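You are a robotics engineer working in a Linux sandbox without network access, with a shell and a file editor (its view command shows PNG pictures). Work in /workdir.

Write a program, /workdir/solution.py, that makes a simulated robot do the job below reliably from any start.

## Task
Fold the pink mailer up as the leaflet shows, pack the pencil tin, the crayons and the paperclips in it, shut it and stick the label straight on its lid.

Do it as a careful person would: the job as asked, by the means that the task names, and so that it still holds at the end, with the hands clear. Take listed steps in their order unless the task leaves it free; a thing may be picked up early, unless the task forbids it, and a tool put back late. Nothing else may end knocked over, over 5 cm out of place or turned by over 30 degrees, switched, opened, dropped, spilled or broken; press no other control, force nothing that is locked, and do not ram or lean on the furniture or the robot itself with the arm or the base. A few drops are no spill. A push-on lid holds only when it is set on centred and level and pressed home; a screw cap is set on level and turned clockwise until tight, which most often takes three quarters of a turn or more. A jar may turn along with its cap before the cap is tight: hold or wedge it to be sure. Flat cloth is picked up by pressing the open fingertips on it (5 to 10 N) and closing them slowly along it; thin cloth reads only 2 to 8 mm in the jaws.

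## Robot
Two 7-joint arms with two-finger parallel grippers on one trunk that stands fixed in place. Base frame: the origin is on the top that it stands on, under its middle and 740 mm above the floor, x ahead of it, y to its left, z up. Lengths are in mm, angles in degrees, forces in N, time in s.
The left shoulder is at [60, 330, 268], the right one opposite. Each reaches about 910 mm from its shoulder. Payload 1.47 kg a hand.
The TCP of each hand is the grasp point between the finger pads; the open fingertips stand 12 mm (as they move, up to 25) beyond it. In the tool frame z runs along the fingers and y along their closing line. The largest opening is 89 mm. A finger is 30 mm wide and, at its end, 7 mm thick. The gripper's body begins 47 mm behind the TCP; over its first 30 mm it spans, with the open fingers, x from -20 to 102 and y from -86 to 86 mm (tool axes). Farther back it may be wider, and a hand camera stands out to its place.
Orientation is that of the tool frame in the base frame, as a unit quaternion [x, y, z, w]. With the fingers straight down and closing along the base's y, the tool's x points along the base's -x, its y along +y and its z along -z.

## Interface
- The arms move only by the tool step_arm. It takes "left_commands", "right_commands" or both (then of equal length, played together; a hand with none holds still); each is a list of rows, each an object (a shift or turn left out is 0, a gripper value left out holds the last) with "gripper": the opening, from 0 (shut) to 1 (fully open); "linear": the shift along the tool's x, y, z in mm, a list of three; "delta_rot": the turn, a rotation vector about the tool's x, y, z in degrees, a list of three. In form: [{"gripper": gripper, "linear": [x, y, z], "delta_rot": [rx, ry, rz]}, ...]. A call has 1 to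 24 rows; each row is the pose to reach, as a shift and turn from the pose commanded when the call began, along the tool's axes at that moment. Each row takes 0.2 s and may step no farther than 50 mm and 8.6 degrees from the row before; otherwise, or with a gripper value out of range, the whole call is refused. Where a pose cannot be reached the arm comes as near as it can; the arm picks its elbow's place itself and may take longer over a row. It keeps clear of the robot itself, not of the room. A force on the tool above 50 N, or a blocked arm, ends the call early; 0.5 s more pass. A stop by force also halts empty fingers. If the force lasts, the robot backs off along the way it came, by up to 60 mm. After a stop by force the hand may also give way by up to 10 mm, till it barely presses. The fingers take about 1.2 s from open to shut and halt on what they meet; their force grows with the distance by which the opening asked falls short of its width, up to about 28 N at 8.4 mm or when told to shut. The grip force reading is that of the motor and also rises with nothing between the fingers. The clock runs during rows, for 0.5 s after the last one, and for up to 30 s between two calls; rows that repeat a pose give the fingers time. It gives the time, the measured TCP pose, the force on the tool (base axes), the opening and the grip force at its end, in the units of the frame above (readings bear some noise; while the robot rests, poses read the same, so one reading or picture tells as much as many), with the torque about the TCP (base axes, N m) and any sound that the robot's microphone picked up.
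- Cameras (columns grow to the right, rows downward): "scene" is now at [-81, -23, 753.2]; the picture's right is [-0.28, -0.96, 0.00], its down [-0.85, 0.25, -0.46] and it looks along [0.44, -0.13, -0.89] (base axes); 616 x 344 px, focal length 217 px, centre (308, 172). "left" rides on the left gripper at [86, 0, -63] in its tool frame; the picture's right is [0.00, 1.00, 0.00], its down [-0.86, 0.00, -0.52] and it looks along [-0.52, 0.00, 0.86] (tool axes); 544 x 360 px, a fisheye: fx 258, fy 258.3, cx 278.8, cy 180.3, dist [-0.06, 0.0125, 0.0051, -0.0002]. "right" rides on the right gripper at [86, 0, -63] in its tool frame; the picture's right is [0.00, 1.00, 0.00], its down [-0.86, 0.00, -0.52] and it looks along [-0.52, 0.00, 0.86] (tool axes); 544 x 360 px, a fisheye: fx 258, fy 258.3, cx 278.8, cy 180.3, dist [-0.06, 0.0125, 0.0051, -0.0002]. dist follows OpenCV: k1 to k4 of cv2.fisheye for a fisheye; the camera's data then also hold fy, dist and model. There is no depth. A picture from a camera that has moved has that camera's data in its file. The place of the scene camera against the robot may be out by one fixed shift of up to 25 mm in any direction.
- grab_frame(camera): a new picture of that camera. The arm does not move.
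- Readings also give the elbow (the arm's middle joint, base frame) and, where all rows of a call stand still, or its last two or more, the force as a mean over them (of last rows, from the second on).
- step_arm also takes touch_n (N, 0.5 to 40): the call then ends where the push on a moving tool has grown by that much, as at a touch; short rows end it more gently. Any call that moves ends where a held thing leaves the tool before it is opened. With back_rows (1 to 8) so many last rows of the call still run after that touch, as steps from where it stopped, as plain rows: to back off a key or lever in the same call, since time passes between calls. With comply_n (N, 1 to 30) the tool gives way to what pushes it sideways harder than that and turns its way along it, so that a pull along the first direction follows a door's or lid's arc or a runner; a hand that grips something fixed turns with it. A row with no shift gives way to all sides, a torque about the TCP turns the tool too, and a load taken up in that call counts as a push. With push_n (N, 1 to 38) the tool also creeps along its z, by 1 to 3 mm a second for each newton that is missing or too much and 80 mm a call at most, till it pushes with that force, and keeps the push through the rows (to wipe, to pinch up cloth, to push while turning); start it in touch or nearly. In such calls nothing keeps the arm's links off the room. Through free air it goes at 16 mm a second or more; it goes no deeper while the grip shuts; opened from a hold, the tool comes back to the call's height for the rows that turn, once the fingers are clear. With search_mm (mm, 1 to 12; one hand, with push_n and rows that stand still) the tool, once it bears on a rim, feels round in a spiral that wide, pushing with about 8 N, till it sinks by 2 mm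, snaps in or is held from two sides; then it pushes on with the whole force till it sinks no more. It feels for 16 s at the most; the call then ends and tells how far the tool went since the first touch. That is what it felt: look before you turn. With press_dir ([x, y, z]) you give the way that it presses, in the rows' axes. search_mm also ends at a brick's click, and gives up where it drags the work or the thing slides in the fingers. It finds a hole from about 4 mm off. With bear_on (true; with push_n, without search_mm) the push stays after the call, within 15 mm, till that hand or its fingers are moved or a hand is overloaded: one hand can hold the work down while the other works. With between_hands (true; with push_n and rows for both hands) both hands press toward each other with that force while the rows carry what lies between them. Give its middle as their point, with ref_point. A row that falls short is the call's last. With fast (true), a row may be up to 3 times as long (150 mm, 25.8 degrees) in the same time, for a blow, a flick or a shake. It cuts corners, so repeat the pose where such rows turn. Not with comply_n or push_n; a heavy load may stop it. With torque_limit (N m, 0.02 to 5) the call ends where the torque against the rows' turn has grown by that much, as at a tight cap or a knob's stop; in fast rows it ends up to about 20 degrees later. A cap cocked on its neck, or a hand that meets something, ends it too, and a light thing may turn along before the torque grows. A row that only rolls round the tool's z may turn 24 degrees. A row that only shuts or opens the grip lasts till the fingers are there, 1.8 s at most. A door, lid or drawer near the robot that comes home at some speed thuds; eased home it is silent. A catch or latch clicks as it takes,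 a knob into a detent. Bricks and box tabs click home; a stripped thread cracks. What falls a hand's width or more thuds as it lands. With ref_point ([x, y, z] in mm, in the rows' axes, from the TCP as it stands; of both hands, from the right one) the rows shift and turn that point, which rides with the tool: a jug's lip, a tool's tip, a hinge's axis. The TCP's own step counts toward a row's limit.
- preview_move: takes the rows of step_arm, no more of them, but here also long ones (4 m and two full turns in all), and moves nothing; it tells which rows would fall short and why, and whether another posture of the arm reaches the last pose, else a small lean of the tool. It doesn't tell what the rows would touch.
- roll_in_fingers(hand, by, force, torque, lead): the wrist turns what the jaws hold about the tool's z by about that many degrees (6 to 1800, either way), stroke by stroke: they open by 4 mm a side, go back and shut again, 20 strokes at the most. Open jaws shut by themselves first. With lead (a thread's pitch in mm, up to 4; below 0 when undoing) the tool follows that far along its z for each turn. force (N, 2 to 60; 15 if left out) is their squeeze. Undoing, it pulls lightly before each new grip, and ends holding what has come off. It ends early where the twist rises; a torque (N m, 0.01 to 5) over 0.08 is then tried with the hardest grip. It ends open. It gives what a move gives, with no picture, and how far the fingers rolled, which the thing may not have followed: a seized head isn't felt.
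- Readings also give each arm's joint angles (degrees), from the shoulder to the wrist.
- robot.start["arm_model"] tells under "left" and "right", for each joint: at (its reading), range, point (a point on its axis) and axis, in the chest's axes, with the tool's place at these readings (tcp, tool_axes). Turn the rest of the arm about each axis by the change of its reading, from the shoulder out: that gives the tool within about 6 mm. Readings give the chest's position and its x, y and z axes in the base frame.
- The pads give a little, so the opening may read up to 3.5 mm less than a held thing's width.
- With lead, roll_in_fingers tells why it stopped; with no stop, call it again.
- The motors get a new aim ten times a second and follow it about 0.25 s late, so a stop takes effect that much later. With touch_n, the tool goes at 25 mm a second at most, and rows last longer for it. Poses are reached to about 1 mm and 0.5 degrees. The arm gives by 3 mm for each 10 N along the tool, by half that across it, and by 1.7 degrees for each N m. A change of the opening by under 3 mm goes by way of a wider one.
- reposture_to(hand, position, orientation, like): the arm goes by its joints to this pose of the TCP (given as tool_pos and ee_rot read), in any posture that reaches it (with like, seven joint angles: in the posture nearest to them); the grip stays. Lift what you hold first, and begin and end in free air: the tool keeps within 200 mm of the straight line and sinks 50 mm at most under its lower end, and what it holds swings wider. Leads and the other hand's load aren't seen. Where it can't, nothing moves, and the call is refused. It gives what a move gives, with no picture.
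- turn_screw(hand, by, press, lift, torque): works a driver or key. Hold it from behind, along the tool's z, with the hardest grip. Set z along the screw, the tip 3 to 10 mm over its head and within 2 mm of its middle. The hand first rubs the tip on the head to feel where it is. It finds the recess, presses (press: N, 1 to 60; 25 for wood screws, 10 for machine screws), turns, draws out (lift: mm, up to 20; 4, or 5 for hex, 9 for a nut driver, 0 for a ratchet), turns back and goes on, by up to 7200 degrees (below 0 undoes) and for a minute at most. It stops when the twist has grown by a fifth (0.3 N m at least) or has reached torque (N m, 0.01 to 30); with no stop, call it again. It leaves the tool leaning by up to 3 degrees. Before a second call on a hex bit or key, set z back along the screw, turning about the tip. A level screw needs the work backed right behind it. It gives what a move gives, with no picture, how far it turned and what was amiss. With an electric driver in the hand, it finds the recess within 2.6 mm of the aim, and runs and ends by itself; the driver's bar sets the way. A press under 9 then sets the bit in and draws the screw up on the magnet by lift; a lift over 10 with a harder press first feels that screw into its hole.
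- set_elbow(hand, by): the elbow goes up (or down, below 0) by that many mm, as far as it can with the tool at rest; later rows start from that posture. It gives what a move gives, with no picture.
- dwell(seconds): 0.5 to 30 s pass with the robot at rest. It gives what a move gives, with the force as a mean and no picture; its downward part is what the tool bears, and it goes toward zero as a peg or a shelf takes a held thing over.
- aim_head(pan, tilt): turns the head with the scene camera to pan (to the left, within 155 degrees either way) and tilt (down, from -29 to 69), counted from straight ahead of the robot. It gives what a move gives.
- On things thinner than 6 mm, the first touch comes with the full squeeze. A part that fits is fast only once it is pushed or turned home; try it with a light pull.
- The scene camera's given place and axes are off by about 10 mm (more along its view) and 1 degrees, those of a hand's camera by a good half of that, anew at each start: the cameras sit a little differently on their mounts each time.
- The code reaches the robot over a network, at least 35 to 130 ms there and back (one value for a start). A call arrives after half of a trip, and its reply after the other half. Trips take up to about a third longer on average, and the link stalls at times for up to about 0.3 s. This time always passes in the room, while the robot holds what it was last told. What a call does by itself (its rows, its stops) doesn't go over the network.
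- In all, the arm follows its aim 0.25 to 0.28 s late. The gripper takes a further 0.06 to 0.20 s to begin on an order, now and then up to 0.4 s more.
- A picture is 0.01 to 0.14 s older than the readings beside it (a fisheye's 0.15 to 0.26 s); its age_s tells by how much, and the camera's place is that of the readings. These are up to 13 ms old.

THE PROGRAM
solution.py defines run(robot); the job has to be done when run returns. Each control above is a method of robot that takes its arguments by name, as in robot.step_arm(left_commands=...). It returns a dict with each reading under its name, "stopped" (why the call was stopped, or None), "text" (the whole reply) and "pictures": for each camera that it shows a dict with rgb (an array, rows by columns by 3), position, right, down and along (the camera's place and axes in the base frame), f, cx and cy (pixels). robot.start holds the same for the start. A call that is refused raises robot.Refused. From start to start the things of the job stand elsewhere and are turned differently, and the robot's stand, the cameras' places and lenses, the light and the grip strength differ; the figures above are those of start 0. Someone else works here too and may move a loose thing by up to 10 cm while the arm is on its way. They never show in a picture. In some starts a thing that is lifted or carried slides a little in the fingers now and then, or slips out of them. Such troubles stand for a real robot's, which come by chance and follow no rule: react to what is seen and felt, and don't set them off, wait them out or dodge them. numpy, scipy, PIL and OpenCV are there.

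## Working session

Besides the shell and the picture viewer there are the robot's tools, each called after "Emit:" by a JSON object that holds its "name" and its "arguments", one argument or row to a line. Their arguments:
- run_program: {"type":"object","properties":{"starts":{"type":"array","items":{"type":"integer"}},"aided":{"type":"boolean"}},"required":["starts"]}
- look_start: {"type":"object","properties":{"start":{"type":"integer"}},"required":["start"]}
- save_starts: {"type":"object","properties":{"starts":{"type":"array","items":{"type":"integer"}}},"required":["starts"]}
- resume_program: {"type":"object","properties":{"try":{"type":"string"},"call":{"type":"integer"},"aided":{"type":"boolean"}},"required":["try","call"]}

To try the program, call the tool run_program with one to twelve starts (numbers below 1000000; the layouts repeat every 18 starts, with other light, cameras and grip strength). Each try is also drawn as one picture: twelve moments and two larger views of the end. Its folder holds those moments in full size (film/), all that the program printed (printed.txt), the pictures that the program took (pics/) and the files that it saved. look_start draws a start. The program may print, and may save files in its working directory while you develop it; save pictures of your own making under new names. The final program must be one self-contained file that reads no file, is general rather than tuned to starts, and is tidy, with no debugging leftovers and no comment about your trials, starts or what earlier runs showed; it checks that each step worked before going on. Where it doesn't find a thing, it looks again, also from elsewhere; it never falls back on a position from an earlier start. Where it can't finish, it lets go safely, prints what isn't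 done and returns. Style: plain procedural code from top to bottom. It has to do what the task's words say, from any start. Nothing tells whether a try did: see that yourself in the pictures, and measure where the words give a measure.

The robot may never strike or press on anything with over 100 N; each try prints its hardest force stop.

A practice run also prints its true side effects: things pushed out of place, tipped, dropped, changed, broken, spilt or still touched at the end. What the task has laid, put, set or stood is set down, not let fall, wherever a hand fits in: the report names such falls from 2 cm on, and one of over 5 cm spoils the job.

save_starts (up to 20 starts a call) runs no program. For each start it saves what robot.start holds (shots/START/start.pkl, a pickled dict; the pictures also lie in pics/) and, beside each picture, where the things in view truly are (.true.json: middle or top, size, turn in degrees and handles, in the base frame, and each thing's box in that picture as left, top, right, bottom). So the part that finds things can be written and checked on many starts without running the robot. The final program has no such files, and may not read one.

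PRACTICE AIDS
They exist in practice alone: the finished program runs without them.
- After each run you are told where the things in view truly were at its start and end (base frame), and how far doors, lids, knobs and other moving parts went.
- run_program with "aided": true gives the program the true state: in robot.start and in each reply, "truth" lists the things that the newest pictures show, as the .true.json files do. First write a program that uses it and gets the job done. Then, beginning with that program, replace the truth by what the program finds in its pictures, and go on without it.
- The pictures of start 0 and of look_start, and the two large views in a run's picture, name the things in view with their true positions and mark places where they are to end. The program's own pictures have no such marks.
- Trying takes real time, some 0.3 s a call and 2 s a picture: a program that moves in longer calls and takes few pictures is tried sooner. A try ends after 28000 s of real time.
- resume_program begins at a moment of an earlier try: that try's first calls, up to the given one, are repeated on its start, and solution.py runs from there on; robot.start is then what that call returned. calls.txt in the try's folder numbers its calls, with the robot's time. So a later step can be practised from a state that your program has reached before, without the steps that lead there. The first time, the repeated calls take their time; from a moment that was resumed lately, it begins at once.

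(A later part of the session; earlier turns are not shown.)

Emit:
{"name": "run_program", "arguments": {
  "starts": [0,1,2,3,4,5,6,7,8,9,10,11],
  "aided": true
}}

```text
start 0: the program ran to its end; ended at 39 s after 28 calls; force stops 0; side effects: none; picture: runs/014_start0/film.png
truly, at the start (base frame, mm): pink mailer middle [274.0, -97.0, 2.0], turned 91.0 degrees; pencil tin middle [30.0, -553.0, 8.0], turned -59.0 degrees; pink mailer inside top [270.0, -97.0, 3.0], turned 91.0 degrees; crayons middle [338.0, -481.0, 9.0], turned -88.0 degrees; paperclips middle [189.0, -430.0, 8.0], turned 61.0 degrees; label middle [266.0, 286.0, 75.0], turned 62.0 degrees; pink mailer front wall middle [376.0, -94.0, 2.0], turned to 0.0 degrees (shut 90.0, open 0.0); pink mailer right front ear middle [371.0, 39.0, 2.0], turned to -0.0 degrees (shut 90.0, open 0.0); pink mailer right outer wall middle [271.0, 49.0, 2.0], turned to -0.0 degrees (shut 90.0, open 0.0); pink mailer left front ear middle [378.0, -228.0, 2.0], turned to -0.0 degrees (shut 90.0, open 0.0); pink mailer right wall top middle [270.0, 90.0, 2.0], turned to 0.0 degrees (shut 90.0, open 0.0); pink mailer right inner wall middle [269.0, 130.0, 2.0], turned to 0.0 degrees (shut 90.0, open 0.0); pink mailer left outer wall middle [278.0, -243.0, 2.0], turned to -0.0 degrees (shut 90.0, open 0.0); pink mailer back wall middle [173.0, -100.0, 2.0], turned to -0.0 degrees (shut 90.0, open 0.0); pink mailer right back ear middle [171.0, 34.0, 2.0], turned to 0.0 degrees (shut 90.0, open 0.0); pink mailer left wall top middle [279.0, -284.0, 2.0], turned to 0.0 degrees (shut 90.0, open 0.0)
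truly, at the end (base frame, mm): pink mailer middle [274.0, -97.0, 2.0], turned 91.0 degrees; pencil tin middle [30.0, -553.0, 8.0], turned -59.0 degrees; pink mailer inside top [270.0, -97.0, 3.0], turned 91.0 degrees; crayons middle [338.0, -481.0, 9.0], turned -88.0 degrees; paperclips middle [189.0, -430.0, 8.0], turned 61.0 degrees; label middle [266.0, 286.0, 75.0], turned 62.0 degrees; label feeder middle [237.0, 301.0, 38.0], turned 62.0 degrees; pink mailer left inner wall middle [280.0, -324.0, 2.0], turned to 0.0 degrees (shut 90.0, open 0.0); pink mailer left front ear middle [378.0, -228.0, 2.0], turned to -0.0 degrees (shut 90.0, open 0.0); pink mailer left wall top middle [279.0, -284.0, 2.0], turned to 0.0 degrees (shut 90.0, open 0.0); pink mailer left outer wall middle [278.0, -243.0, 2.0], turned to -0.0 degrees (shut 90.0, open 0.0); pink mailer left back ear middle [178.0, -233.0, 2.0], turned to 0.0 degrees (shut 90.0, open 0.0); pink mailer right inner wall middle [269.0, 130.0, 2.0], turned to 0.0 degrees (shut 90.0, open 0.0); pink mailer front wall middle [376.0, -94.0, 2.0], turned to 0.0 degrees (shut 90.0, open 0.0)
truly, parts that move: pink mailer front wall turns from 90 (shut) to 0 (open) degrees: 0 at the start, 0 to 0 on the way, 0 at the end; pink mailer right front ear turns from 90 (shut) to 0 (open) degrees: -0 at the start, -0 to -0 on the way, -0 at the end; pink mailer right outer wall turns from 90 (shut) to 0 (open) degrees: -0 at the start, -0 to -0 on the way, -0 at the end; pink mailer left front ear turns from 90 (shut) to 0 (open) degrees: -0 at the start, -0 to -0 on the way, -0 at the end; pink mailer right wall top turns from 90 (shut) to 0 (open) degrees: 0 at the start, 0 to 0 on the way, 0 at the end; pink mailer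 right inner wall turns from 90 (shut) to 0 (open) degrees: 0 at the start, 0 to 0 on the way, 0 at the end; pink mailer left outer wall turns from 90 (shut) to 0 (open) degrees: -0 at the start, -0 to -0 on the way, -0 at the end; pink mailer back wall turns from 90 (shut) to 0 (open) degrees: -0 at the start, -0 to -0 on the way, -0 at the end

start 1: the program ran to its end; ended at 41 s after 28 calls; force stops 0; side effects: none; picture: runs/014_start1/film.png
truly, at the start (base frame, mm): pink mailer middle [244.0, -110.0, 2.0], turned 92.0 degrees; pencil tin middle [252.0, -567.0, 8.0], turned 101.0 degrees; pink mailer inside top [240.0, -110.0, 3.0], turned 92.0 degrees; crayons middle [196.0, -428.0, 9.0], turned -13.0 degrees; paperclips middle [354.0, -405.0, 8.0], turned -129.0 degrees; label middle [89.0, 185.0, 75.0], turned 112.0 degrees; pink mailer right front ear middle [341.0, 27.0, 2.0], turned to -0.0 degrees (shut 90.0, open 0.0); pink mailer front wall middle [346.0, -107.0, 2.0], turned to 0.0 degrees (shut 90.0, open 0.0); pink mailer right outer wall middle [240.0, 36.0, 2.0], turned to -0.0 degrees (shut 90.0, open 0.0); pink mailer right wall top middle [239.0, 77.0, 2.0], turned to 0.0 degrees (shut 90.0, open 0.0); pink mailer left front ear middle [349.0, -241.0, 2.0], turned to -0.0 degrees (shut 90.0, open 0.0); pink mailer right inner wall middle [238.0, 117.0, 2.0], turned to 0.0 degrees (shut 90.0, open 0.0); pink mailer right back ear middle [140.0, 21.0, 2.0], turned to 0.0 degrees (shut 90.0, open 0.0); pink mailer left outer wall middle [249.0, -256.0, 2.0], turned to -0.0 degrees (shut 90.0, open 0.0); pink mailer back wall middle [143.0, -113.0, 2.0], turned to -0.0 degrees (shut 90.0, open 0.0); pink mailer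 left wall top middle [250.0, -297.0, 2.0], turned to 0.0 degrees (shut 90.0, open 0.0)
truly, at the end (base frame, mm): pink mailer middle [244.0, -110.0, 2.0], turned 92.0 degrees; pencil tin middle [252.0, -567.0, 8.0], turned 101.0 degrees; pink mailer inside top [240.0, -110.0, 3.0], turned 92.0 degrees; crayons middle [196.0, -428.0, 9.0], turned -13.0 degrees; paperclips middle [354.0, -405.0, 8.0], turned -129.0 degrees; label middle [89.0, 185.0, 75.0], turned 112.0 degrees; pink mailer left front ear middle [349.0, -241.0, 2.0], turned to -0.0 degrees (shut 90.0, open 0.0); pink mailer left inner wall middle [251.0, -337.0, 2.0], turned to 0.0 degrees (shut 90.0, open 0.0); pink mailer left wall top middle [250.0, -297.0, 2.0], turned to 0.0 degrees (shut 90.0, open 0.0); pink mailer left outer wall middle [249.0, -256.0, 2.0], turned to -0.0 degrees (shut 90.0, open 0.0); pink mailer front wall middle [346.0, -107.0, 2.0], turned to 0.0 degrees (shut 90.0, open 0.0); pink mailer left back ear middle [148.0, -247.0, 2.0], turned to 0.0 degrees (shut 90.0, open 0.0); pink mailer right inner wall middle [238.0, 117.0, 2.0], turned to 0.0 degrees (shut 90.0, open 0.0)
truly, parts that move: pink mailer right front ear turns from 90 (shut) to 0 (open) degrees: -0 at the start, -0 to -0 on the way, -0 at the end; pink mailer front wall turns from 90 (shut) to 0 (open) degrees: 0 at the start, 0 to 0 on the way, 0 at the end; pink mailer right outer wall turns from 90 (shut) to 0 (open) degrees: -0 at the start, -0 to -0 on the way, -0 at the end; pink mailer right wall top turns from 90 (shut) to 0 (open) degrees: 0 at the start, 0 to 0 on the way, 0 at the end; pink mailer left front ear turns from 90 (shut) to 0 (open) degrees: -0 at the start, -0 to -0 on the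 way, -0 at the end; pink mailer right inner wall turns from 90 (shut) to 0 (open) degrees: 0 at the start, 0 to 0 on the way, 0 at the end; pink mailer right back ear turns from 90 (shut) to 0 (open) degrees: 0 at the start, 0 to 0 on the way, 0 at the end; pink mailer left outer wall turns from 90 (shut) to 0 (open) degrees: -0 at the start, -0 to -0 on the way, -0 at the end

start 2: the program ran to its end; ended at 40 s after 28 calls; force stops 0; side effects: none; picture: runs/014_start2/film.png
truly, at the start (base frame, mm): pink mailer middle [222.0, -81.0, 2.0], turned 50.0 degrees; pencil tin middle [71.0, -530.0, 8.0], turned 173.0 degrees; pink mailer inside top [219.0, -78.0, 3.0], turned 50.0 degrees; crayons middle [251.0, -451.0, 9.0], turned -173.0 degrees; paperclips middle [204.0, -609.0, 8.0], turned 130.0 degrees; label middle [300.0, 310.0, 75.0], turned 116.0 degrees; pink mailer right front ear middle [384.0, -42.0, 2.0], turned to -0.0 degrees (shut 90.0, open 0.0); pink mailer right outer wall middle [315.0, 32.0, 2.0], turned to -0.0 degrees (shut 90.0, open 0.0); pink mailer right wall top middle [341.0, 63.0, 2.0], turned to 0.0 degrees (shut 90.0, open 0.0); pink mailer right inner wall middle [366.0, 94.0, 2.0], turned to 0.0 degrees (shut 90.0, open 0.0); pink mailer front wall middle [300.0, -145.0, 2.0], turned to 0.0 degrees (shut 90.0, open 0.0); pink mailer right back ear middle [230.0, 86.0, 2.0], turned to 0.0 degrees (shut 90.0, open 0.0); pink mailer back wall middle [143.0, -16.0, 2.0], turned to -0.0 degrees (shut 90.0, open 0.0); pink mailer left front ear middle [213.0, -248.0, 2.0], turned to -0.0 degrees (shut 90.0, open 0.0); pink mailer right lid wing middle [146.0, 144.0, 2.0], turned to 0.0 degrees (shut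 90.0, open 0.0); pink mailer left outer wall middle [129.0, -193.0, 2.0], turned to -0.0 degrees (shut 90.0, open 0.0)
truly, at the end (base frame, mm): pink mailer middle [222.0, -81.0, 2.0], turned 50.0 degrees; pencil tin middle [71.0, -530.0, 8.0], turned 173.0 degrees; pink mailer inside top [219.0, -78.0, 3.0], turned 50.0 degrees; crayons middle [251.0, -451.0, 9.0], turned -173.0 degrees; paperclips middle [204.0, -609.0, 8.0], turned 130.0 degrees; label middle [300.0, 310.0, 75.0], turned 116.0 degrees; label feeder middle [271.0, 296.0, 38.0], turned 116.0 degrees; pink mailer left front ear middle [213.0, -248.0, 2.0], turned to -0.0 degrees (shut 90.0, open 0.0); pink mailer front wall middle [300.0, -145.0, 2.0], turned to 0.0 degrees (shut 90.0, open 0.0); pink mailer right inner wall middle [366.0, 94.0, 2.0], turned to 0.0 degrees (shut 90.0, open 0.0)
truly, parts that move: pink mailer right front ear turns from 90 (shut) to 0 (open) degrees: -0 at the start, -0 to -0 on the way, -0 at the end; pink mailer right outer wall turns from 90 (shut) to 0 (open) degrees: -0 at the start, -0 to -0 on the way, -0 at the end; pink mailer right wall top turns from 90 (shut) to 0 (open) degrees: 0 at the start, 0 to 0 on the way, 0 at the end; pink mailer right inner wall turns from 90 (shut) to 0 (open) degrees: 0 at the start, 0 to 0 on the way, 0 at the end; pink mailer front wall turns from 90 (shut) to 0 (open) degrees: 0 at the start, 0 to 0 on the way, 0 at the end; pink mailer right back ear turns from 90 (shut) to 0 (open) degrees: 0 at the start, 0 to 0 on the way, 0 at the end; pink mailer back wall turns from 90 (shut) to 0 (open) degrees: -0 at the start, -0 to -0 on the way, -0 at the end; pink mailer left front ear turns from 90 (shut) to 0 (open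) degrees: -0 at the start, -0 to -0 on the way, -0 at the end

start 3: the program ran to its end; ended at 41 s after 28 calls; force stops 0; side effects: none; picture: runs/014_start3/film.png
truly, at the start (base frame, mm): pink mailer middle [314.0, 82.0, 2.0], turned 85.0 degrees; pencil tin middle [-3.0, -163.0, 8.0], turned -160.0 degrees; pink mailer inside top [310.0, 83.0, 3.0], turned 85.0 degrees; crayons middle [171.0, -269.0, 9.0], turned -67.0 degrees; paperclips middle [343.0, -298.0, 8.0], turned -35.0 degrees; pink mailer right front ear middle [426.0, 206.0, 2.0], turned to -0.0 degrees (shut 90.0, open 0.0); pink mailer right outer wall middle [327.0, 228.0, 2.0], turned to -0.0 degrees (shut 90.0, open 0.0); pink mailer right wall top middle [331.0, 268.0, 2.0], turned to 0.0 degrees (shut 90.0, open 0.0); pink mailer front wall middle [415.0, 73.0, 2.0], turned to 0.0 degrees (shut 90.0, open 0.0); pink mailer right inner wall middle [335.0, 308.0, 2.0], turned to 0.0 degrees (shut 90.0, open 0.0); pink mailer right back ear middle [226.0, 225.0, 2.0], turned to 0.0 degrees (shut 90.0, open 0.0); pink mailer left inner wall middle [293.0, -144.0, 2.0], turned to 0.0 degrees (shut 90.0, open 0.0); pink mailer left wall top middle [296.0, -104.0, 2.0], turned to 0.0 degrees (shut 90.0, open 0.0); pink mailer left front ear middle [401.0, -60.0, 2.0], turned to -0.0 degrees (shut 90.0, open 0.0); pink mailer left outer wall middle [300.0, -63.0, 2.0], turned to 0.0 degrees (shut 90.0, open 0.0); pink mailer back wall middle [213.0, 92.0, 2.0], turned to -0.0 degrees (shut 90.0, open 0.0)
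truly, at the end (base frame, mm): pink mailer middle [314.0, 82.0, 2.0], turned 85.0 degrees; pencil tin middle [-3.0, -163.0, 8.0], turned -160.0 degrees; pink mailer inside top [310.0, 83.0, 3.0], turned 85.0 degrees; crayons middle [171.0, -269.0, 9.0], turned -67.0 degrees; paperclips middle [343.0, -298.0, 8.0], turned -35.0 degrees; label middle [97.0, 487.0, 75.0], turned 99.0 degrees; pink mailer right inner wall middle [335.0, 308.0, 2.0], turned to 0.0 degrees (shut 90.0, open 0.0); pink mailer right wall top middle [331.0, 268.0, 2.0], turned to 0.0 degrees (shut 90.0, open 0.0); pink mailer right outer wall middle [327.0, 228.0, 2.0], turned to -0.0 degrees (shut 90.0, open 0.0); pink mailer right front ear middle [426.0, 206.0, 2.0], turned to -0.0 degrees (shut 90.0, open 0.0); pink mailer right back ear middle [226.0, 225.0, 2.0], turned to 0.0 degrees (shut 90.0, open 0.0); pink mailer left inner wall middle [293.0, -144.0, 2.0], turned to 0.0 degrees (shut 90.0, open 0.0); pink mailer left wall top middle [296.0, -104.0, 2.0], turned to 0.0 degrees (shut 90.0, open 0.0); pink mailer front wall middle [415.0, 73.0, 2.0], turned to 0.0 degrees (shut 90.0, open 0.0)
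truly, parts that move: pink mailer right front ear turns from 90 (shut) to 0 (open) degrees: -0 at the start, -0 to -0 on the way, -0 at the end; pink mailer right outer wall turns from 90 (shut) to 0 (open) degrees: -0 at the start, -0 to -0 on the way, -0 at the end; pink mailer right wall top turns from 90 (shut) to 0 (open) degrees: 0 at the start, 0 to 0 on the way, 0 at the end; pink mailer front wall turns from 90 (shut) to 0 (open) degrees: 0 at the start, 0 to 0 on the way, 0 at the end; pink mailer right inner wall turns from 90 (shut) to 0 (open) degrees: 0 at the start, 0 to 0 on the way, 0 at the end; pink mailer right back ear turns from 90 (shut) to 0 (open) degrees: 0 at the start, 0 to 0 on the way, 0 at the end; pink mailer left inner wall turns from 90 (shut) to 0 (open) degrees: 0 at the start, 0 to 0 on the way, 0 at the end; pink mailer left wall top turns from 90 (shut) to 0 (open) degrees: 0 at the start, 0 to 0 on the way, 0 at the end

start 4: the program ran to its end; ended at 42 s after 28 calls; force stops 0; side effects: none; picture: runs/014_start4/film.png
truly, at the start (base frame, mm): pink mailer middle [289.0, 190.0, 2.0], turned 61.0 degrees; pencil tin middle [89.0, -86.0, 8.0], turned 82.0 degrees; pink mailer inside top [285.0, 192.0, 3.0], turned 61.0 degrees; crayons middle [286.0, -124.0, 9.0], turned 153.0 degrees; paperclips middle [244.0, -292.0, 8.0], turned -160.0 degrees; pink mailer left front ear middle [312.0, 24.0, 2.0], turned to -0.0 degrees (shut 90.0, open 0.0); pink mailer front wall middle [377.0, 141.0, 2.0], turned to 0.0 degrees (shut 90.0, open 0.0); pink mailer right inner wall middle [397.0, 389.0, 2.0], turned to 0.0 degrees (shut 90.0, open 0.0); pink mailer right wall top middle [378.0, 354.0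, 2.0], turned to 0.0 degrees (shut 90.0, open 0.0); pink mailer left outer wall middle [219.0, 62.0, 2.0], turned to -0.0 degrees (shut 90.0, open 0.0); pink mailer right outer wall middle [358.0, 318.0, 2.0], turned to -0.0 degrees (shut 90.0, open 0.0); pink mailer right front ear middle [441.0, 260.0, 2.0], turned to -0.0 degrees (shut 90.0, open 0.0); pink mailer left wall top middle [199.0, 26.0, 2.0], turned to 0.0 degrees (shut 90.0, open 0.0); pink mailer left inner wall middle [180.0, -9.0, 2.0], turned to 0.0 degrees (shut 90.0, open 0.0); pink mailer right back ear middle [265.0, 355.0, 2.0], turned to 0.0 degrees (shut 90.0, open 0.0); pink mailer left back ear middle [136.0, 120.0, 2.0], turned to 0.0 degrees (shut 90.0, open 0.0)
truly, at the end (base frame, mm): pink mailer middle [289.0, 190.0, 2.0], turned 61.0 degrees; pencil tin middle [89.0, -86.0, 8.0], turned 82.0 degrees; pink mailer inside top [285.0, 192.0, 3.0], turned 61.0 degrees; crayons middle [286.0, -124.0, 9.0], turned 153.0 degrees; paperclips middle [244.0, -292.0, 8.0], turned -160.0 degrees; label middle [146.0, 538.0, 75.0], turned 68.0 degrees; pink mailer right wall top middle [378.0, 354.0, 2.0], turned to 0.0 degrees (shut 90.0, open 0.0); pink mailer right inner wall middle [397.0, 389.0, 2.0], turned to 0.0 degrees (shut 90.0, open 0.0); pink mailer right outer wall middle [358.0, 318.0, 2.0], turned to -0.0 degrees (shut 90.0, open 0.0); pink mailer right front ear middle [441.0, 260.0, 2.0], turned to -0.0 degrees (shut 90.0, open 0.0); pink mailer right back ear middle [265.0, 355.0, 2.0], turned to 0.0 degrees (shut 90.0, open 0.0); pink mailer front wall middle [377.0, 141.0, 2.0], turned to 0.0 degrees (shut 90.0, open 0.0); pink mailer right lid wing middle [171.0, 397.0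, 2.0], turned to 0.0 degrees (shut 90.0, open 0.0); pink mailer back wall middle [199.0, 239.0, 2.0], turned to -0.0 degrees (shut 90.0, open 0.0)
truly, parts that move: pink mailer left front ear turns from 90 (shut) to 0 (open) degrees: -0 at the start, -0 to -0 on the way, -0 at the end; pink mailer front wall turns from 90 (shut) to 0 (open) degrees: 0 at the start, 0 to 0 on the way, 0 at the end; pink mailer right inner wall turns from 90 (shut) to 0 (open) degrees: 0 at the start, 0 to 0 on the way, 0 at the end; pink mailer right wall top turns from 90 (shut) to 0 (open) degrees: 0 at the start, 0 to 0 on the way, 0 at the end; pink mailer left outer wall turns from 90 (shut) to 0 (open) degrees: -0 at the start, -0 to -0 on the way, -0 at the end; pink mailer right outer wall turns from 90 (shut) to 0 (open) degrees: -0 at the start, -0 to -0 on the way, -0 at the end; pink mailer right front ear turns from 90 (shut) to 0 (open) degrees: -0 at the start, -0 to -0 on the way, -0 at the end; pink mailer left wall top turns from 90 (shut) to 0 (open) degrees: 0 at the start, 0 to 0 on the way, 0 at the end

start 5: the program ran to its end; ended at 41 s after 28 calls; force stops 0; side effects: none; picture: runs/014_start5/film.png
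truly, at the start (base frame, mm): pink mailer middle [254.0, -134.0, 2.0], turned 70.0 degrees; pencil tin middle [139.0, -574.0, 8.0], turned 62.0 degrees; pink mailer inside top [251.0, -133.0, 3.0], turned 70.0 degrees; crayons middle [322.0, -484.0, 9.0], turned 84.0 degrees; paperclips middle [324.0, -381.0, 8.0], turned 1.0 degrees; label middle [282.0, 275.0, 75.0], turned 103.0 degrees; pink mailer right front ear middle [394.0, -42.0, 2.0], turned to -0.0 degrees (shut 90.0, open 0.0); pink mailer right outer wall middle [304.0, 3.0, 2.0], turned to -0.0 degrees (shut 90.0, open 0.0); pink mailer right wall top middle [318.0, 42.0, 2.0], turned to 0.0 degrees (shut 90.0, open 0.0); pink mailer front wall middle [349.0, -168.0, 2.0], turned to 0.0 degrees (shut 90.0, open 0.0); pink mailer right inner wall middle [332.0, 80.0, 2.0], turned to 0.0 degrees (shut 90.0, open 0.0); pink mailer right back ear middle [206.0, 26.0, 2.0], turned to 0.0 degrees (shut 90.0, open 0.0); pink mailer back wall middle [159.0, -99.0, 2.0], turned to -0.0 degrees (shut 90.0, open 0.0); pink mailer left front ear middle [303.0, -294.0, 2.0], turned to -0.0 degrees (shut 90.0, open 0.0); pink mailer left outer wall middle [205.0, -271.0, 2.0], turned to -0.0 degrees (shut 90.0, open 0.0); pink mailer right lid wing middle [107.0, 53.0, 2.0], turned to 0.0 degrees (shut 90.0, open 0.0)
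truly, at the end (base frame, mm): pink mailer middle [254.0, -134.0, 2.0], turned 70.0 degrees; pencil tin middle [139.0, -574.0, 8.0], turned 62.0 degrees; pink mailer inside top [251.0, -133.0, 3.0], turned 70.0 degrees; crayons middle [322.0, -484.0, 9.0], turned 84.0 degrees; paperclips middle [324.0, -381.0, 8.0], turned 1.0 degrees; label middle [282.0, 275.0, 75.0], turned 103.0 degrees; label feeder middle [250.0, 268.0, 38.0], turned 103.0 degrees; pink mailer left front ear middle [303.0, -294.0, 2.0], turned to -0.0 degrees (shut 90.0, open 0.0); pink mailer front wall middle [349.0, -168.0, 2.0], turned to 0.0 degrees (shut 90.0, open 0.0); pink mailer left outer wall middle [205.0, -271.0, 2.0], turned to -0.0 degrees (shut 90.0, open 0.0); pink mailer left wall top middle [191.0, -310.0, 2.0], turned to 0.0 degrees (shut 90.0, open 0.0); pink mailer left inner wall middle [177.0, -347.0, 2.0], turned to 0.0 degrees (shut 90.0, open 0.0); pink mailer right inner wall middle [332.0, 80.0, 2.0], turned to 0.0 degrees (shut 90.0, open 0.0)
truly, parts that move: pink mailer right front ear turns from 90 (shut) to 0 (open) degrees: -0 at the start, -0 to -0 on the way, -0 at the end; pink mailer right outer wall turns from 90 (shut) to 0 (open) degrees: -0 at the start, -0 to -0 on the way, -0 at the end; pink mailer right wall top turns from 90 (shut) to 0 (open) degrees: 0 at the start, 0 to 0 on the way, 0 at the end; pink mailer front wall turns from 90 (shut) to 0 (open) degrees: 0 at the start, 0 to 0 on the way, 0 at the end; pink mailer right inner wall turns from 90 (shut) to 0 (open) degrees: 0 at the start, 0 to 0 on the way, 0 at the end; pink mailer right back ear turns from 90 (shut) to 0 (open) degrees: 0 at the start, 0 to 0 on the way, 0 at the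 end; pink mailer back wall turns from 90 (shut) to 0 (open) degrees: -0 at the start, -0 to -0 on the way, -0 at the end; pink mailer left front ear turns from 90 (shut) to 0 (open) degrees: -0 at the start, -0 to -0 on the way, -0 at the end

start 6: the program ran to its end; ended at 41 s after 28 calls; force stops 0; side effects: none; picture: runs/014_start6/film.png
truly, at the start (base frame, mm): pink mailer middle [263.0, 188.0, 2.0], turned 101.0 degrees; pencil tin middle [33.0, -186.0, 8.0], turned 92.0 degrees; pink mailer inside top [259.0, 188.0, 3.0], turned 101.0 degrees; crayons middle [182.0, -149.0, 9.0], turned 87.0 degrees; paperclips middle [282.0, -192.0, 8.0], turned 26.0 degrees; label middle [106.0, 563.0, 75.0], turned 121.0 degrees; pink mailer left front ear middle [387.0, 77.0, 2.0], turned to -0.0 degrees (shut 90.0, open 0.0); pink mailer left wall top middle [300.0, 5.0, 2.0], turned to 0.0 degrees (shut 90.0, open 0.0); pink mailer left inner wall middle [307.0, -34.0, 2.0], turned to 0.0 degrees (shut 90.0, open 0.0); pink mailer left outer wall middle [292.0, 45.0, 2.0], turned to -0.0 degrees (shut 90.0, open 0.0); pink mailer front wall middle [362.0, 208.0, 2.0], turned to 0.0 degrees (shut 90.0, open 0.0); pink mailer right front ear middle [335.0, 339.0, 2.0], turned to -0.0 degrees (shut 90.0, open 0.0); pink mailer left back ear middle [191.0, 37.0, 2.0], turned to 0.0 degrees (shut 90.0, open 0.0); pink mailer right inner wall middle [218.0, 411.0, 2.0], turned to 0.0 degrees (shut 90.0, open 0.0); pink mailer right wall top middle [226.0, 372.0, 2.0], turned to 0.0 degrees (shut 90.0, open 0.0); pink mailer right outer wall middle [234.0, 331.0, 2.0], turned to -0.0 degrees (shut 90.0, open 0.0)
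truly, at the end (base frame, mm): pink mailer middle [263.0, 188.0, 2.0], turned 101.0 degrees; pencil tin middle [33.0, -186.0, 8.0], turned 92.0 degrees; pink mailer inside top [259.0, 188.0, 3.0], turned 101.0 degrees; crayons middle [182.0, -149.0, 9.0], turned 87.0 degrees; paperclips middle [282.0, -192.0, 8.0], turned 26.0 degrees; label middle [106.0, 563.0, 75.0], turned 121.0 degrees; pink mailer right front ear middle [335.0, 339.0, 2.0], turned to -0.0 degrees (shut 90.0, open 0.0); pink mailer front wall middle [362.0, 208.0, 2.0], turned to 0.0 degrees (shut 90.0, open 0.0); pink mailer right outer wall middle [234.0, 331.0, 2.0], turned to -0.0 degrees (shut 90.0, open 0.0); pink mailer right wall top middle [226.0, 372.0, 2.0], turned to 0.0 degrees (shut 90.0, open 0.0); pink mailer right inner wall middle [218.0, 411.0, 2.0], turned to 0.0 degrees (shut 90.0, open 0.0); pink mailer right back ear middle [138.0, 300.0, 2.0], turned to 0.0 degrees (shut 90.0, open 0.0); pink mailer left front ear middle [387.0, 77.0, 2.0], turned to -0.0 degrees (shut 90.0, open 0.0)
truly, parts that move: pink mailer left front ear turns from 90 (shut) to 0 (open) degrees: -0 at the start, -0 to -0 on the way, -0 at the end; pink mailer left wall top turns from 90 (shut) to 0 (open) degrees: 0 at the start, 0 to 0 on the way, 0 at the end; pink mailer left inner wall turns from 90 (shut) to 0 (open) degrees: 0 at the start, 0 to 0 on the way, 0 at the end; pink mailer left outer wall turns from 90 (shut) to 0 (open) degrees: -0 at the start, -0 to -0 on the way, -0 at the end; pink mailer front wall turns from 90 (shut) to 0 (open) degrees: 0 at the start, 0 to 0 on the way, 0 at the end; pink mailer right front ear turns from 90 (shut) to 0 (open) degrees: -0 at the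 start, -0 to -0 on the way, -0 at the end; pink mailer left back ear turns from 90 (shut) to 0 (open) degrees: 0 at the start, 0 to 0 on the way, 0 at the end; pink mailer right inner wall turns from 90 (shut) to 0 (open) degrees: 0 at the start, 0 to 0 on the way, 0 at the end

start 7: the program ran to its end; ended at 41 s after 28 calls; force stops 0; side effects: none; picture: runs/014_start7/film.png
truly, at the start (base frame, mm): pink mailer middle [249.0, 146.0, 2.0], turned 114.0 degrees; pencil tin middle [62.0, -194.0, 8.0], turned -100.0 degrees; pink mailer inside top [245.0, 144.0, 3.0], turned 114.0 degrees; crayons middle [336.0, -204.0, 9.0], turned -23.0 degrees; paperclips middle [225.0, -166.0, 8.0], turned 109.0 degrees; label middle [155.0, 480.0, 75.0], turned 77.0 degrees; pink mailer left inner wall middle [341.0, -61.0, 2.0], turned to 0.0 degrees (shut 90.0, open 0.0); pink mailer left wall top middle [325.0, -25.0, 2.0], turned to 0.0 degrees (shut 90.0, open 0.0); pink mailer left front ear middle [395.0, 65.0, 2.0], turned to -0.0 degrees (shut 90.0, open 0.0); pink mailer left outer wall middle [308.0, 13.0, 2.0], turned to -0.0 degrees (shut 90.0, open 0.0); pink mailer right front ear middle [286.0, 309.0, 2.0], turned to -0.0 degrees (shut 90.0, open 0.0); pink mailer left back ear middle [212.0, -17.0, 2.0], turned to 0.0 degrees (shut 90.0, open 0.0); pink mailer front wall middle [341.0, 187.0, 2.0], turned to 0.0 degrees (shut 90.0, open 0.0); pink mailer right outer wall middle [189.0, 279.0, 2.0], turned to -0.0 degrees (shut 90.0, open 0.0); pink mailer right wall top middle [172.0, 317.0, 2.0], turned to 0.0 degrees (shut 90.0, open 0.0); pink mailer right inner wall middle [156.0, 353.0, 2.0], turned to 0.0 degrees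 (shut 90.0, open 0.0)
truly, at the end (base frame, mm): pink mailer middle [249.0, 146.0, 2.0], turned 114.0 degrees; pencil tin middle [62.0, -194.0, 8.0], turned -100.0 degrees; pink mailer inside top [245.0, 144.0, 3.0], turned 114.0 degrees; crayons middle [336.0, -204.0, 9.0], turned -23.0 degrees; paperclips middle [225.0, -166.0, 8.0], turned 109.0 degrees; label middle [155.0, 480.0, 75.0], turned 77.0 degrees; pink mailer right front ear middle [286.0, 309.0, 2.0], turned to -0.0 degrees (shut 90.0, open 0.0); pink mailer front wall middle [341.0, 187.0, 2.0], turned to 0.0 degrees (shut 90.0, open 0.0); pink mailer right outer wall middle [189.0, 279.0, 2.0], turned to -0.0 degrees (shut 90.0, open 0.0); pink mailer right wall top middle [172.0, 317.0, 2.0], turned to 0.0 degrees (shut 90.0, open 0.0); pink mailer right inner wall middle [156.0, 353.0, 2.0], turned to 0.0 degrees (shut 90.0, open 0.0); label feeder middle [123.0, 487.0, 38.0], turned 77.0 degrees
truly, parts that move: pink mailer left inner wall turns from 90 (shut) to 0 (open) degrees: 0 at the start, 0 to 0 on the way, 0 at the end; pink mailer left wall top turns from 90 (shut) to 0 (open) degrees: 0 at the start, 0 to 0 on the way, 0 at the end; pink mailer left front ear turns from 90 (shut) to 0 (open) degrees: -0 at the start, -0 to -0 on the way, -0 at the end; pink mailer left outer wall turns from 90 (shut) to 0 (open) degrees: -0 at the start, -0 to -0 on the way, -0 at the end; pink mailer right front ear turns from 90 (shut) to 0 (open) degrees: -0 at the start, -0 to -0 on the way, -0 at the end; pink mailer left back ear turns from 90 (shut) to 0 (open) degrees: 0 at the start, 0 to 0 on the way, 0 at the end; pink mailer front wall turns from 90 (shut) to 0 (open) degrees: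 0 at the start, 0 to 0 on the way, 0 at the end; pink mailer right outer wall turns from 90 (shut) to 0 (open) degrees: -0 at the start, -0 to -0 on the way, -0 at the end

start 8: the program ran to its end; ended at 41 s after 28 calls; force stops 0; side effects: none; picture: runs/014_start8/film.png
truly, at the start (base frame, mm): pink mailer middle [240.0, -167.0, 2.0], turned 98.0 degrees; pencil tin middle [-11.0, -448.0, 8.0], turned 106.0 degrees; pink mailer inside top [236.0, -167.0, 3.0], turned 98.0 degrees; crayons middle [152.0, -464.0, 9.0], turned 21.0 degrees; paperclips middle [228.0, -592.0, 8.0], turned -58.0 degrees; label middle [-1.0, 157.0, 75.0], turned 86.0 degrees; pink mailer right front ear middle [322.0, -21.0, 2.0], turned to -0.0 degrees (shut 90.0, open 0.0); pink mailer front wall middle [341.0, -153.0, 2.0], turned to 0.0 degrees (shut 90.0, open 0.0); pink mailer right outer wall middle [221.0, -22.0, 2.0], turned to -0.0 degrees (shut 90.0, open 0.0); pink mailer right wall top middle [215.0, 18.0, 2.0], turned to 0.0 degrees (shut 90.0, open 0.0); pink mailer right inner wall middle [210.0, 58.0, 2.0], turned to 0.0 degrees (shut 90.0, open 0.0); pink mailer left front ear middle [358.0, -286.0, 2.0], turned to -0.0 degrees (shut 90.0, open 0.0); pink mailer right back ear middle [123.0, -47.0, 2.0], turned to 0.0 degrees (shut 90.0, open 0.0); pink mailer left outer wall middle [260.0, -311.0, 2.0], turned to -0.0 degrees (shut 90.0, open 0.0); pink mailer back wall middle [140.0, -180.0, 2.0], turned to -0.0 degrees (shut 90.0, open 0.0); pink mailer left wall top middle [265.0, -352.0, 2.0], turned to 0.0 degrees (shut 90.0, open 0.0)
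truly, at the end (base frame, mm): pink mailer middle [240.0, -167.0, 2.0], turned 98.0 degrees; pencil tin middle [-11.0, -448.0, 8.0], turned 106.0 degrees; pink mailer inside top [236.0, -167.0, 3.0], turned 98.0 degrees; crayons middle [152.0, -464.0, 9.0], turned 21.0 degrees; paperclips middle [228.0, -592.0, 8.0], turned -58.0 degrees; label middle [-1.0, 157.0, 75.0], turned 86.0 degrees; pink mailer left front ear middle [358.0, -286.0, 2.0], turned to -0.0 degrees (shut 90.0, open 0.0); pink mailer left inner wall middle [271.0, -392.0, 2.0], turned to 0.0 degrees (shut 90.0, open 0.0); pink mailer left wall top middle [265.0, -352.0, 2.0], turned to 0.0 degrees (shut 90.0, open 0.0); pink mailer left outer wall middle [260.0, -311.0, 2.0], turned to -0.0 degrees (shut 90.0, open 0.0); pink mailer front wall middle [341.0, -153.0, 2.0], turned to 0.0 degrees (shut 90.0, open 0.0); pink mailer left back ear middle [159.0, -313.0, 2.0], turned to 0.0 degrees (shut 90.0, open 0.0)
truly, parts that move: pink mailer right front ear turns from 90 (shut) to 0 (open) degrees: -0 at the start, -0 to -0 on the way, -0 at the end; pink mailer front wall turns from 90 (shut) to 0 (open) degrees: 0 at the start, 0 to 0 on the way, 0 at the end; pink mailer right outer wall turns from 90 (shut) to 0 (open) degrees: -0 at the start, -0 to -0 on the way, -0 at the end; pink mailer right wall top turns from 90 (shut) to 0 (open) degrees: 0 at the start, 0 to 0 on the way, 0 at the end; pink mailer right inner wall turns from 90 (shut) to 0 (open) degrees: 0 at the start, 0 to 0 on the way, 0 at the end; pink mailer left front ear turns from 90 (shut) to 0 (open) degrees: -0 at the start, -0 to -0 on the way, -0 at the end; pink mailer right back ear turns from 90 (shut) to 0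 (open) degrees: 0 at the start, 0 to 0 on the way, 0 at the end; pink mailer left outer wall turns from 90 (shut) to 0 (open) degrees: -0 at the start, -0 to -0 on the way, -0 at the end

start 9: the program ran to its end; ended at 42 s after 28 calls; force stops 0; side effects: none; picture: runs/014_start9/film.png
truly, at the start (base frame, mm): pink mailer middle [282.0, 83.0, 2.0], turned 78.0 degrees; pencil tin middle [202.0, -346.0, 8.0], turned 119.0 degrees; pink mailer inside top [278.0, 84.0, 3.0], turned 78.0 degrees; crayons middle [340.0, -223.0, 9.0], turned -81.0 degrees; paperclips middle [69.0, -139.0, 8.0], turned -79.0 degrees; label middle [287.0, 498.0, 75.0], turned 128.0 degrees; pink mailer right front ear middle [408.0, 193.0, 2.0], turned to -0.0 degrees (shut 90.0, open 0.0); pink mailer right outer wall middle [312.0, 226.0, 2.0], turned to -0.0 degrees (shut 90.0, open 0.0); pink mailer right wall top middle [321.0, 266.0, 2.0], turned to 0.0 degrees (shut 90.0, open 0.0); pink mailer left front ear middle [351.0, -69.0, 2.0], turned to -0.0 degrees (shut 90.0, open 0.0); pink mailer right inner wall middle [330.0, 305.0, 2.0], turned to 0.0 degrees (shut 90.0, open 0.0); pink mailer front wall middle [380.0, 62.0, 2.0], turned to 0.0 degrees (shut 90.0, open 0.0); pink mailer left wall top middle [242.0, -99.0, 2.0], turned to 0.0 degrees (shut 90.0, open 0.0); pink mailer left outer wall middle [251.0, -59.0, 2.0], turned to -0.0 degrees (shut 90.0, open 0.0); pink mailer left inner wall middle [233.0, -139.0, 2.0], turned to 0.0 degrees (shut 90.0, open 0.0); pink mailer right back ear middle [212.0, 235.0, 2.0], turned to 0.0 degrees (shut 90.0, open 0.0)
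truly, at the end (base frame, mm): pink mailer middle [282.0, 83.0, 2.0], turned 78.0 degrees; pencil tin middle [202.0, -346.0, 8.0], turned 119.0 degrees; pink mailer inside top [278.0, 84.0, 3.0], turned 78.0 degrees; crayons middle [340.0, -223.0, 9.0], turned -81.0 degrees; paperclips middle [69.0, -139.0, 8.0], turned -79.0 degrees; label middle [287.0, 498.0, 75.0], turned 128.0 degrees; pink mailer right inner wall middle [330.0, 305.0, 2.0], turned to 0.0 degrees (shut 90.0, open 0.0); label feeder middle [261.0, 477.0, 38.0], turned 128.0 degrees; pink mailer right wall top middle [321.0, 266.0, 2.0], turned to 0.0 degrees (shut 90.0, open 0.0); pink mailer right outer wall middle [312.0, 226.0, 2.0], turned to -0.0 degrees (shut 90.0, open 0.0); pink mailer right front ear middle [408.0, 193.0, 2.0], turned to -0.0 degrees (shut 90.0, open 0.0); pink mailer right back ear middle [212.0, 235.0, 2.0], turned to 0.0 degrees (shut 90.0, open 0.0); pink mailer left inner wall middle [233.0, -139.0, 2.0], turned to 0.0 degrees (shut 90.0, open 0.0)
truly, parts that move: pink mailer right front ear turns from 90 (shut) to 0 (open) degrees: -0 at the start, -0 to -0 on the way, -0 at the end; pink mailer right outer wall turns from 90 (shut) to 0 (open) degrees: -0 at the start, -0 to -0 on the way, -0 at the end; pink mailer right wall top turns from 90 (shut) to 0 (open) degrees: 0 at the start, 0 to 0 on the way, 0 at the end; pink mailer left front ear turns from 90 (shut) to 0 (open) degrees: -0 at the start, -0 to -0 on the way, -0 at the end; pink mailer right inner wall turns from 90 (shut) to 0 (open) degrees: 0 at the start, 0 to 0 on the way, 0 at the end; pink mailer front wall turns from 90 (shut) to 0 (open) degrees: 0 at the start, 0 to 0 on the way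, 0 at the end; pink mailer left wall top turns from 90 (shut) to 0 (open) degrees: 0 at the start, 0 to 0 on the way, 0 at the end; pink mailer left outer wall turns from 90 (shut) to 0 (open) degrees: -0 at the start, -0 to -0 on the way, -0 at the end

start 10: the program ran to its end; ended at 41 s after 28 calls; force stops 0; side effects: none; picture: runs/014_start10/film.png
truly, at the start (base frame, mm): pink mailer middle [242.0, 184.0, 2.0], turned 70.0 degrees; pencil tin middle [25.0, -145.0, 8.0], turned 83.0 degrees; pink mailer inside top [238.0, 186.0, 3.0], turned 70.0 degrees; crayons middle [354.0, -111.0, 9.0], turned 179.0 degrees; paperclips middle [309.0, -245.0, 8.0], turned -60.0 degrees; label middle [207.0, 564.0, 75.0], turned 82.0 degrees; pink mailer right inner wall middle [320.0, 398.0, 2.0], turned to 0.0 degrees (shut 90.0, open 0.0); pink mailer right wall top middle [306.0, 360.0, 2.0], turned to 0.0 degrees (shut 90.0, open 0.0); pink mailer right front ear middle [382.0, 276.0, 2.0], turned to -0.0 degrees (shut 90.0, open 0.0); pink mailer right outer wall middle [292.0, 322.0, 2.0], turned to -0.0 degrees (shut 90.0, open 0.0); pink mailer left front ear middle [290.0, 24.0, 2.0], turned to -0.0 degrees (shut 90.0, open 0.0); pink mailer front wall middle [337.0, 150.0, 2.0], turned to 0.0 degrees (shut 90.0, open 0.0); pink mailer right back ear middle [194.0, 345.0, 2.0], turned to 0.0 degrees (shut 90.0, open 0.0); label feeder middle [175.0, 568.0, 38.0], turned 82.0 degrees; pink mailer left outer wall middle [192.0, 47.0, 2.0], turned to -0.0 degrees (shut 90.0, open 0.0); pink mailer left wall top middle [178.0, 9.0, 2.0], turned to 0.0 degrees (shut 90.0, open 0.0)
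truly, at the end (base frame, mm): pink mailer middle [242.0, 184.0, 2.0], turned 70.0 degrees; pencil tin middle [25.0, -145.0, 8.0], turned 83.0 degrees; pink mailer inside top [238.0, 186.0, 3.0], turned 70.0 degrees; crayons middle [354.0, -111.0, 9.0], turned 179.0 degrees; paperclips middle [309.0, -245.0, 8.0], turned -60.0 degrees; label middle [207.0, 564.0, 75.0], turned 82.0 degrees; pink mailer right inner wall middle [320.0, 398.0, 2.0], turned to 0.0 degrees (shut 90.0, open 0.0); pink mailer right front ear middle [382.0, 276.0, 2.0], turned to -0.0 degrees (shut 90.0, open 0.0); pink mailer right wall top middle [306.0, 360.0, 2.0], turned to 0.0 degrees (shut 90.0, open 0.0); pink mailer right outer wall middle [292.0, 322.0, 2.0], turned to -0.0 degrees (shut 90.0, open 0.0); pink mailer right back ear middle [194.0, 345.0, 2.0], turned to 0.0 degrees (shut 90.0, open 0.0); pink mailer front wall middle [337.0, 150.0, 2.0], turned to 0.0 degrees (shut 90.0, open 0.0); label feeder middle [175.0, 568.0, 38.0], turned 82.0 degrees; pink mailer back wall middle [147.0, 219.0, 2.0], turned to -0.0 degrees (shut 90.0, open 0.0)
truly, parts that move: pink mailer right inner wall turns from 90 (shut) to 0 (open) degrees: 0 at the start, 0 to 0 on the way, 0 at the end; pink mailer right wall top turns from 90 (shut) to 0 (open) degrees: 0 at the start, 0 to 0 on the way, 0 at the end; pink mailer right front ear turns from 90 (shut) to 0 (open) degrees: -0 at the start, -0 to -0 on the way, -0 at the end; pink mailer right outer wall turns from 90 (shut) to 0 (open) degrees: -0 at the start, -0 to -0 on the way, -0 at the end; pink mailer left front ear turns from 90 (shut) to 0 (open) degrees: -0 at the start, -0 to -0 on the way, -0 at the end; pink mailer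 front wall turns from 90 (shut) to 0 (open) degrees: 0 at the start, 0 to 0 on the way, 0 at the end; pink mailer right back ear turns from 90 (shut) to 0 (open) degrees: 0 at the start, 0 to 0 on the way, 0 at the end; pink mailer left outer wall turns from 90 (shut) to 0 (open) degrees: -0 at the start, -0 to -0 on the way, -0 at the end

start 11: the program ran to its end; ended at 43 s after 28 calls; force stops 0; side effects: none; picture: runs/014_start11/film.png
truly, at the start (base frame, mm): pink mailer middle [267.0, 105.0, 2.0], turned 61.0 degrees; pencil tin middle [42.0, -183.0, 8.0], turned -131.0 degrees; pink mailer inside top [264.0, 107.0, 3.0], turned 61.0 degrees; crayons middle [154.0, -229.0, 9.0], turned 85.0 degrees; paperclips middle [270.0, -219.0, 8.0], turned 124.0 degrees; label middle [138.0, 472.0, 75.0], turned 54.0 degrees; pink mailer right wall top middle [357.0, 268.0, 2.0], turned to 0.0 degrees (shut 90.0, open 0.0); pink mailer right outer wall middle [338.0, 233.0, 2.0], turned to -0.0 degrees (shut 90.0, open 0.0); pink mailer right inner wall middle [377.0, 304.0, 2.0], turned to 0.0 degrees (shut 90.0, open 0.0); pink mailer right front ear middle [420.0, 174.0, 2.0], turned to -0.0 degrees (shut 90.0, open 0.0); pink mailer left front ear middle [291.0, -61.0, 2.0], turned to -0.0 degrees (shut 90.0, open 0.0); pink mailer front wall middle [356.0, 56.0, 2.0], turned to 0.0 degrees (shut 90.0, open 0.0); pink mailer right back ear middle [244.0, 270.0, 2.0], turned to 0.0 degrees (shut 90.0, open 0.0); pink mailer back wall middle [178.0, 154.0, 2.0], turned to -0.0 degrees (shut 90.0, open 0.0); pink mailer right lid wing middle [151.0, 312.0, 2.0], turned to 0.0 degrees (shut 90.0, open 0.0); pink mailer left outer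 wall middle [197.0, -23.0, 2.0], turned to -0.0 degrees (shut 90.0, open 0.0)
truly, at the end (base frame, mm): pink mailer middle [267.0, 105.0, 2.0], turned 61.0 degrees; pencil tin middle [42.0, -183.0, 8.0], turned -131.0 degrees; pink mailer inside top [264.0, 107.0, 3.0], turned 61.0 degrees; crayons middle [154.0, -229.0, 9.0], turned 85.0 degrees; paperclips middle [270.0, -219.0, 8.0], turned 124.0 degrees; label middle [138.0, 472.0, 75.0], turned 54.0 degrees; pink mailer right inner wall middle [377.0, 304.0, 2.0], turned to 0.0 degrees (shut 90.0, open 0.0); pink mailer right wall top middle [357.0, 268.0, 2.0], turned to 0.0 degrees (shut 90.0, open 0.0); pink mailer right outer wall middle [338.0, 233.0, 2.0], turned to -0.0 degrees (shut 90.0, open 0.0); pink mailer right back ear middle [244.0, 270.0, 2.0], turned to 0.0 degrees (shut 90.0, open 0.0); pink mailer right front ear middle [420.0, 174.0, 2.0], turned to -0.0 degrees (shut 90.0, open 0.0); pink mailer right lid wing middle [151.0, 312.0, 2.0], turned to 0.0 degrees (shut 90.0, open 0.0); label feeder middle [111.0, 491.0, 38.0], turned 54.0 degrees
truly, parts that move: pink mailer right wall top turns from 90 (shut) to 0 (open) degrees: 0 at the start, 0 to 0 on the way, 0 at the end; pink mailer right outer wall turns from 90 (shut) to 0 (open) degrees: -0 at the start, -0 to -0 on the way, -0 at the end; pink mailer right inner wall turns from 90 (shut) to 0 (open) degrees: 0 at the start, 0 to 0 on the way, 0 at the end; pink mailer right front ear turns from 90 (shut) to 0 (open) degrees: -0 at the start, -0 to -0 on the way, -0 at the end; pink mailer left front ear turns from 90 (shut) to 0 (open) degrees: -0 at the start, -0 to -0 on the way, -0 at the end; pink mailer front wall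 turns from 90 (shut) to 0 (open) degrees: 0 at the start, 0 to 0 on the way, 0 at the end; pink mailer right back ear turns from 90 (shut) to 0 (open) degrees: 0 at the start, 0 to 0 on the way, 0 at the end; pink mailer back wall turns from 90 (shut) to 0 (open) degrees: -0 at the start, -0 to -0 on the way, -0 at the end
```

```bash
cd /workdir; for d in $(ls -d runs/* | sort -V | tail -12); do echo $d $(stat -c %y $d/out.txt | cut -c12-19); cut -c1-220 $d/out.txt; done
```

```text
runs/014_start0 14:01:22
  #5 EXTRA {'taken': ''}
  #6 EXTRA {'taken': ''}
  #8 EXTRA {'taken': ''}
  #11 EXTRA {'taken': ''}
  #14 EXTRA {'taken': ''}
  #17 EXTRA {'taken': ''}
  #21 EXTRA {'taken': ''}
  #24 EXTRA {'taken': ''}
  #27 EXTRA {'taken': ''}
end 39.3 real 76 cpu 2
runs/014_start1 14:01:22
  #5 EXTRA {'taken': ''}
  #6 EXTRA {'taken': ''}
  #8 EXTRA {'taken': ''}
  #11 EXTRA {'taken': ''}
  #14 EXTRA {'taken': ''}
  #17 EXTRA {'taken': ''}
  #21 EXTRA {'taken': ''}
  #24 EXTRA {'taken': ''}
  #27 EXTRA {'taken': ''}
end 41.2 real 77 cpu 2
runs/014_start2 14:00:50
  #5 EXTRA {'taken': ''}
  #6 EXTRA {'taken': ''}
  #8 EXTRA {'taken': ''}
  #11 EXTRA {'taken': ''}
  #14 EXTRA {'taken': ''}
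  #17 EXTRA {'taken': ''}
  #21 EXTRA {'taken': ''}
  #24 EXTRA {'taken': ''}
  #27 EXTRA {'taken': ''}
end 40.1 real 73 cpu 2
runs/014_start3 14:01:21
  #5 EXTRA {'taken': ''}
  #6 EXTRA {'taken': ''}
  #8 EXTRA {'taken': ''}
  #11 EXTRA {'taken': ''}
  #14 EXTRA {'taken': ''}
  #17 EXTRA {'taken': ''}
  #21 EXTRA {'taken': ''}
  #24 EXTRA {'taken': ''}
  #27 EXTRA {'taken': ''}
end 40.5 real 76 cpu 2
runs/014_start4 14:00:49
  #5 EXTRA {'taken': ''}
  #6 EXTRA {'taken': ''}
  #8 EXTRA {'taken': ''}
  #11 EXTRA {'taken': ''}
  #14 EXTRA {'taken': ''}
  #17 EXTRA {'taken': ''}
  #21 EXTRA {'taken': ''}
  #24 EXTRA {'taken': ''}
  #27 EXTRA {'taken': ''}
end 42.2 real 73 cpu 2
runs/014_start5 14:01:42
  #5 EXTRA {'taken': ''}
  #6 EXTRA {'taken': ''}
  #8 EXTRA {'taken': ''}
  #11 EXTRA {'taken': ''}
  #14 EXTRA {'taken': ''}
  #17 EXTRA {'taken': ''}
  #21 EXTRA {'taken': ''}
  #24 EXTRA {'taken': ''}
  #27 EXTRA {'taken': ''}
end 40.5 real 42 cpu 2
runs/014_start6 14:00:49
  #5 EXTRA {'taken': ''}
  #6 EXTRA {'taken': ''}
  #8 EXTRA {'taken': ''}
  #11 EXTRA {'taken': ''}
  #14 EXTRA {'taken': ''}
  #17 EXTRA {'taken': ''}
  #21 EXTRA {'taken': ''}
  #24 EXTRA {'taken': ''}
  #27 EXTRA {'taken': ''}
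end 41.4 real 74 cpu 2
runs/014_start7 14:00:48
  #5 EXTRA {'taken': ''}
  #6 EXTRA {'taken': ''}
  #8 EXTRA {'taken': ''}
  #11 EXTRA {'taken': ''}
  #14 EXTRA {'taken': ''}
  #17 EXTRA {'taken': ''}
  #21 EXTRA {'taken': ''}
  #24 EXTRA {'taken': ''}
  #25 posture right [ 72.   1.  -0. 105.   0.  73. -90.] got [56.5, 1.0, 15.2, 105.7, -0.2, 73.2, -89.7]
  #27 EXTRA {'taken': ''}
end 40.8 real 72 cpu 2
runs/014_start8 14:01:43
  #5 EXTRA {'taken': ''}
  #6 EXTRA {'taken': ''}
  #8 EXTRA {'taken': ''}
  #11 EXTRA {'taken': ''}
  #14 EXTRA {'taken': ''}
  #17 EXTRA {'taken': ''}
  #21 EXTRA {'taken': ''}
  #24 EXTRA {'taken': ''}
  #27 EXTRA {'taken': ''}
end 40.8 real 40 cpu 2
runs/014_start9 14:01:44
  #5 EXTRA {'taken': ''}
  #6 EXTRA {'taken': ''}
  #8 EXTRA {'taken': ''}
  #11 EXTRA {'taken': ''}
  #14 EXTRA {'taken': ''}
  #17 EXTRA {'taken': ''}
  #21 EXTRA {'taken': ''}
  #24 EXTRA {'taken': ''}
  #27 EXTRA {'taken': ''}
end 41.6 real 42 cpu 2
runs/014_start10 14:01:14
  #5 EXTRA {'taken': ''}
  #6 EXTRA {'taken': ''}
  #8 EXTRA {'taken': ''}
  #11 EXTRA {'taken': ''}
  #14 EXTRA {'taken': ''}
  #17 EXTRA {'taken': ''}
  #21 EXTRA {'taken': ''}
  #24 EXTRA {'taken': ''}
  #27 EXTRA {'taken': ''}
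end 40.9 real 74 cpu 2
runs/014_start11 14:01:43
  #5 EXTRA {'taken': ''}
  #6 EXTRA {'taken': ''}
  #8 EXTRA {'taken': ''}
  #11 EXTRA {'taken': ''}
  #14 EXTRA {'taken': ''}
  #17 EXTRA {'taken': ''}
  #21 EXTRA {'taken': ''}
  #24 EXTRA {'taken': ''}
  #27 EXTRA {'taken': ''}
end 42.5 real 41 cpu 2
```

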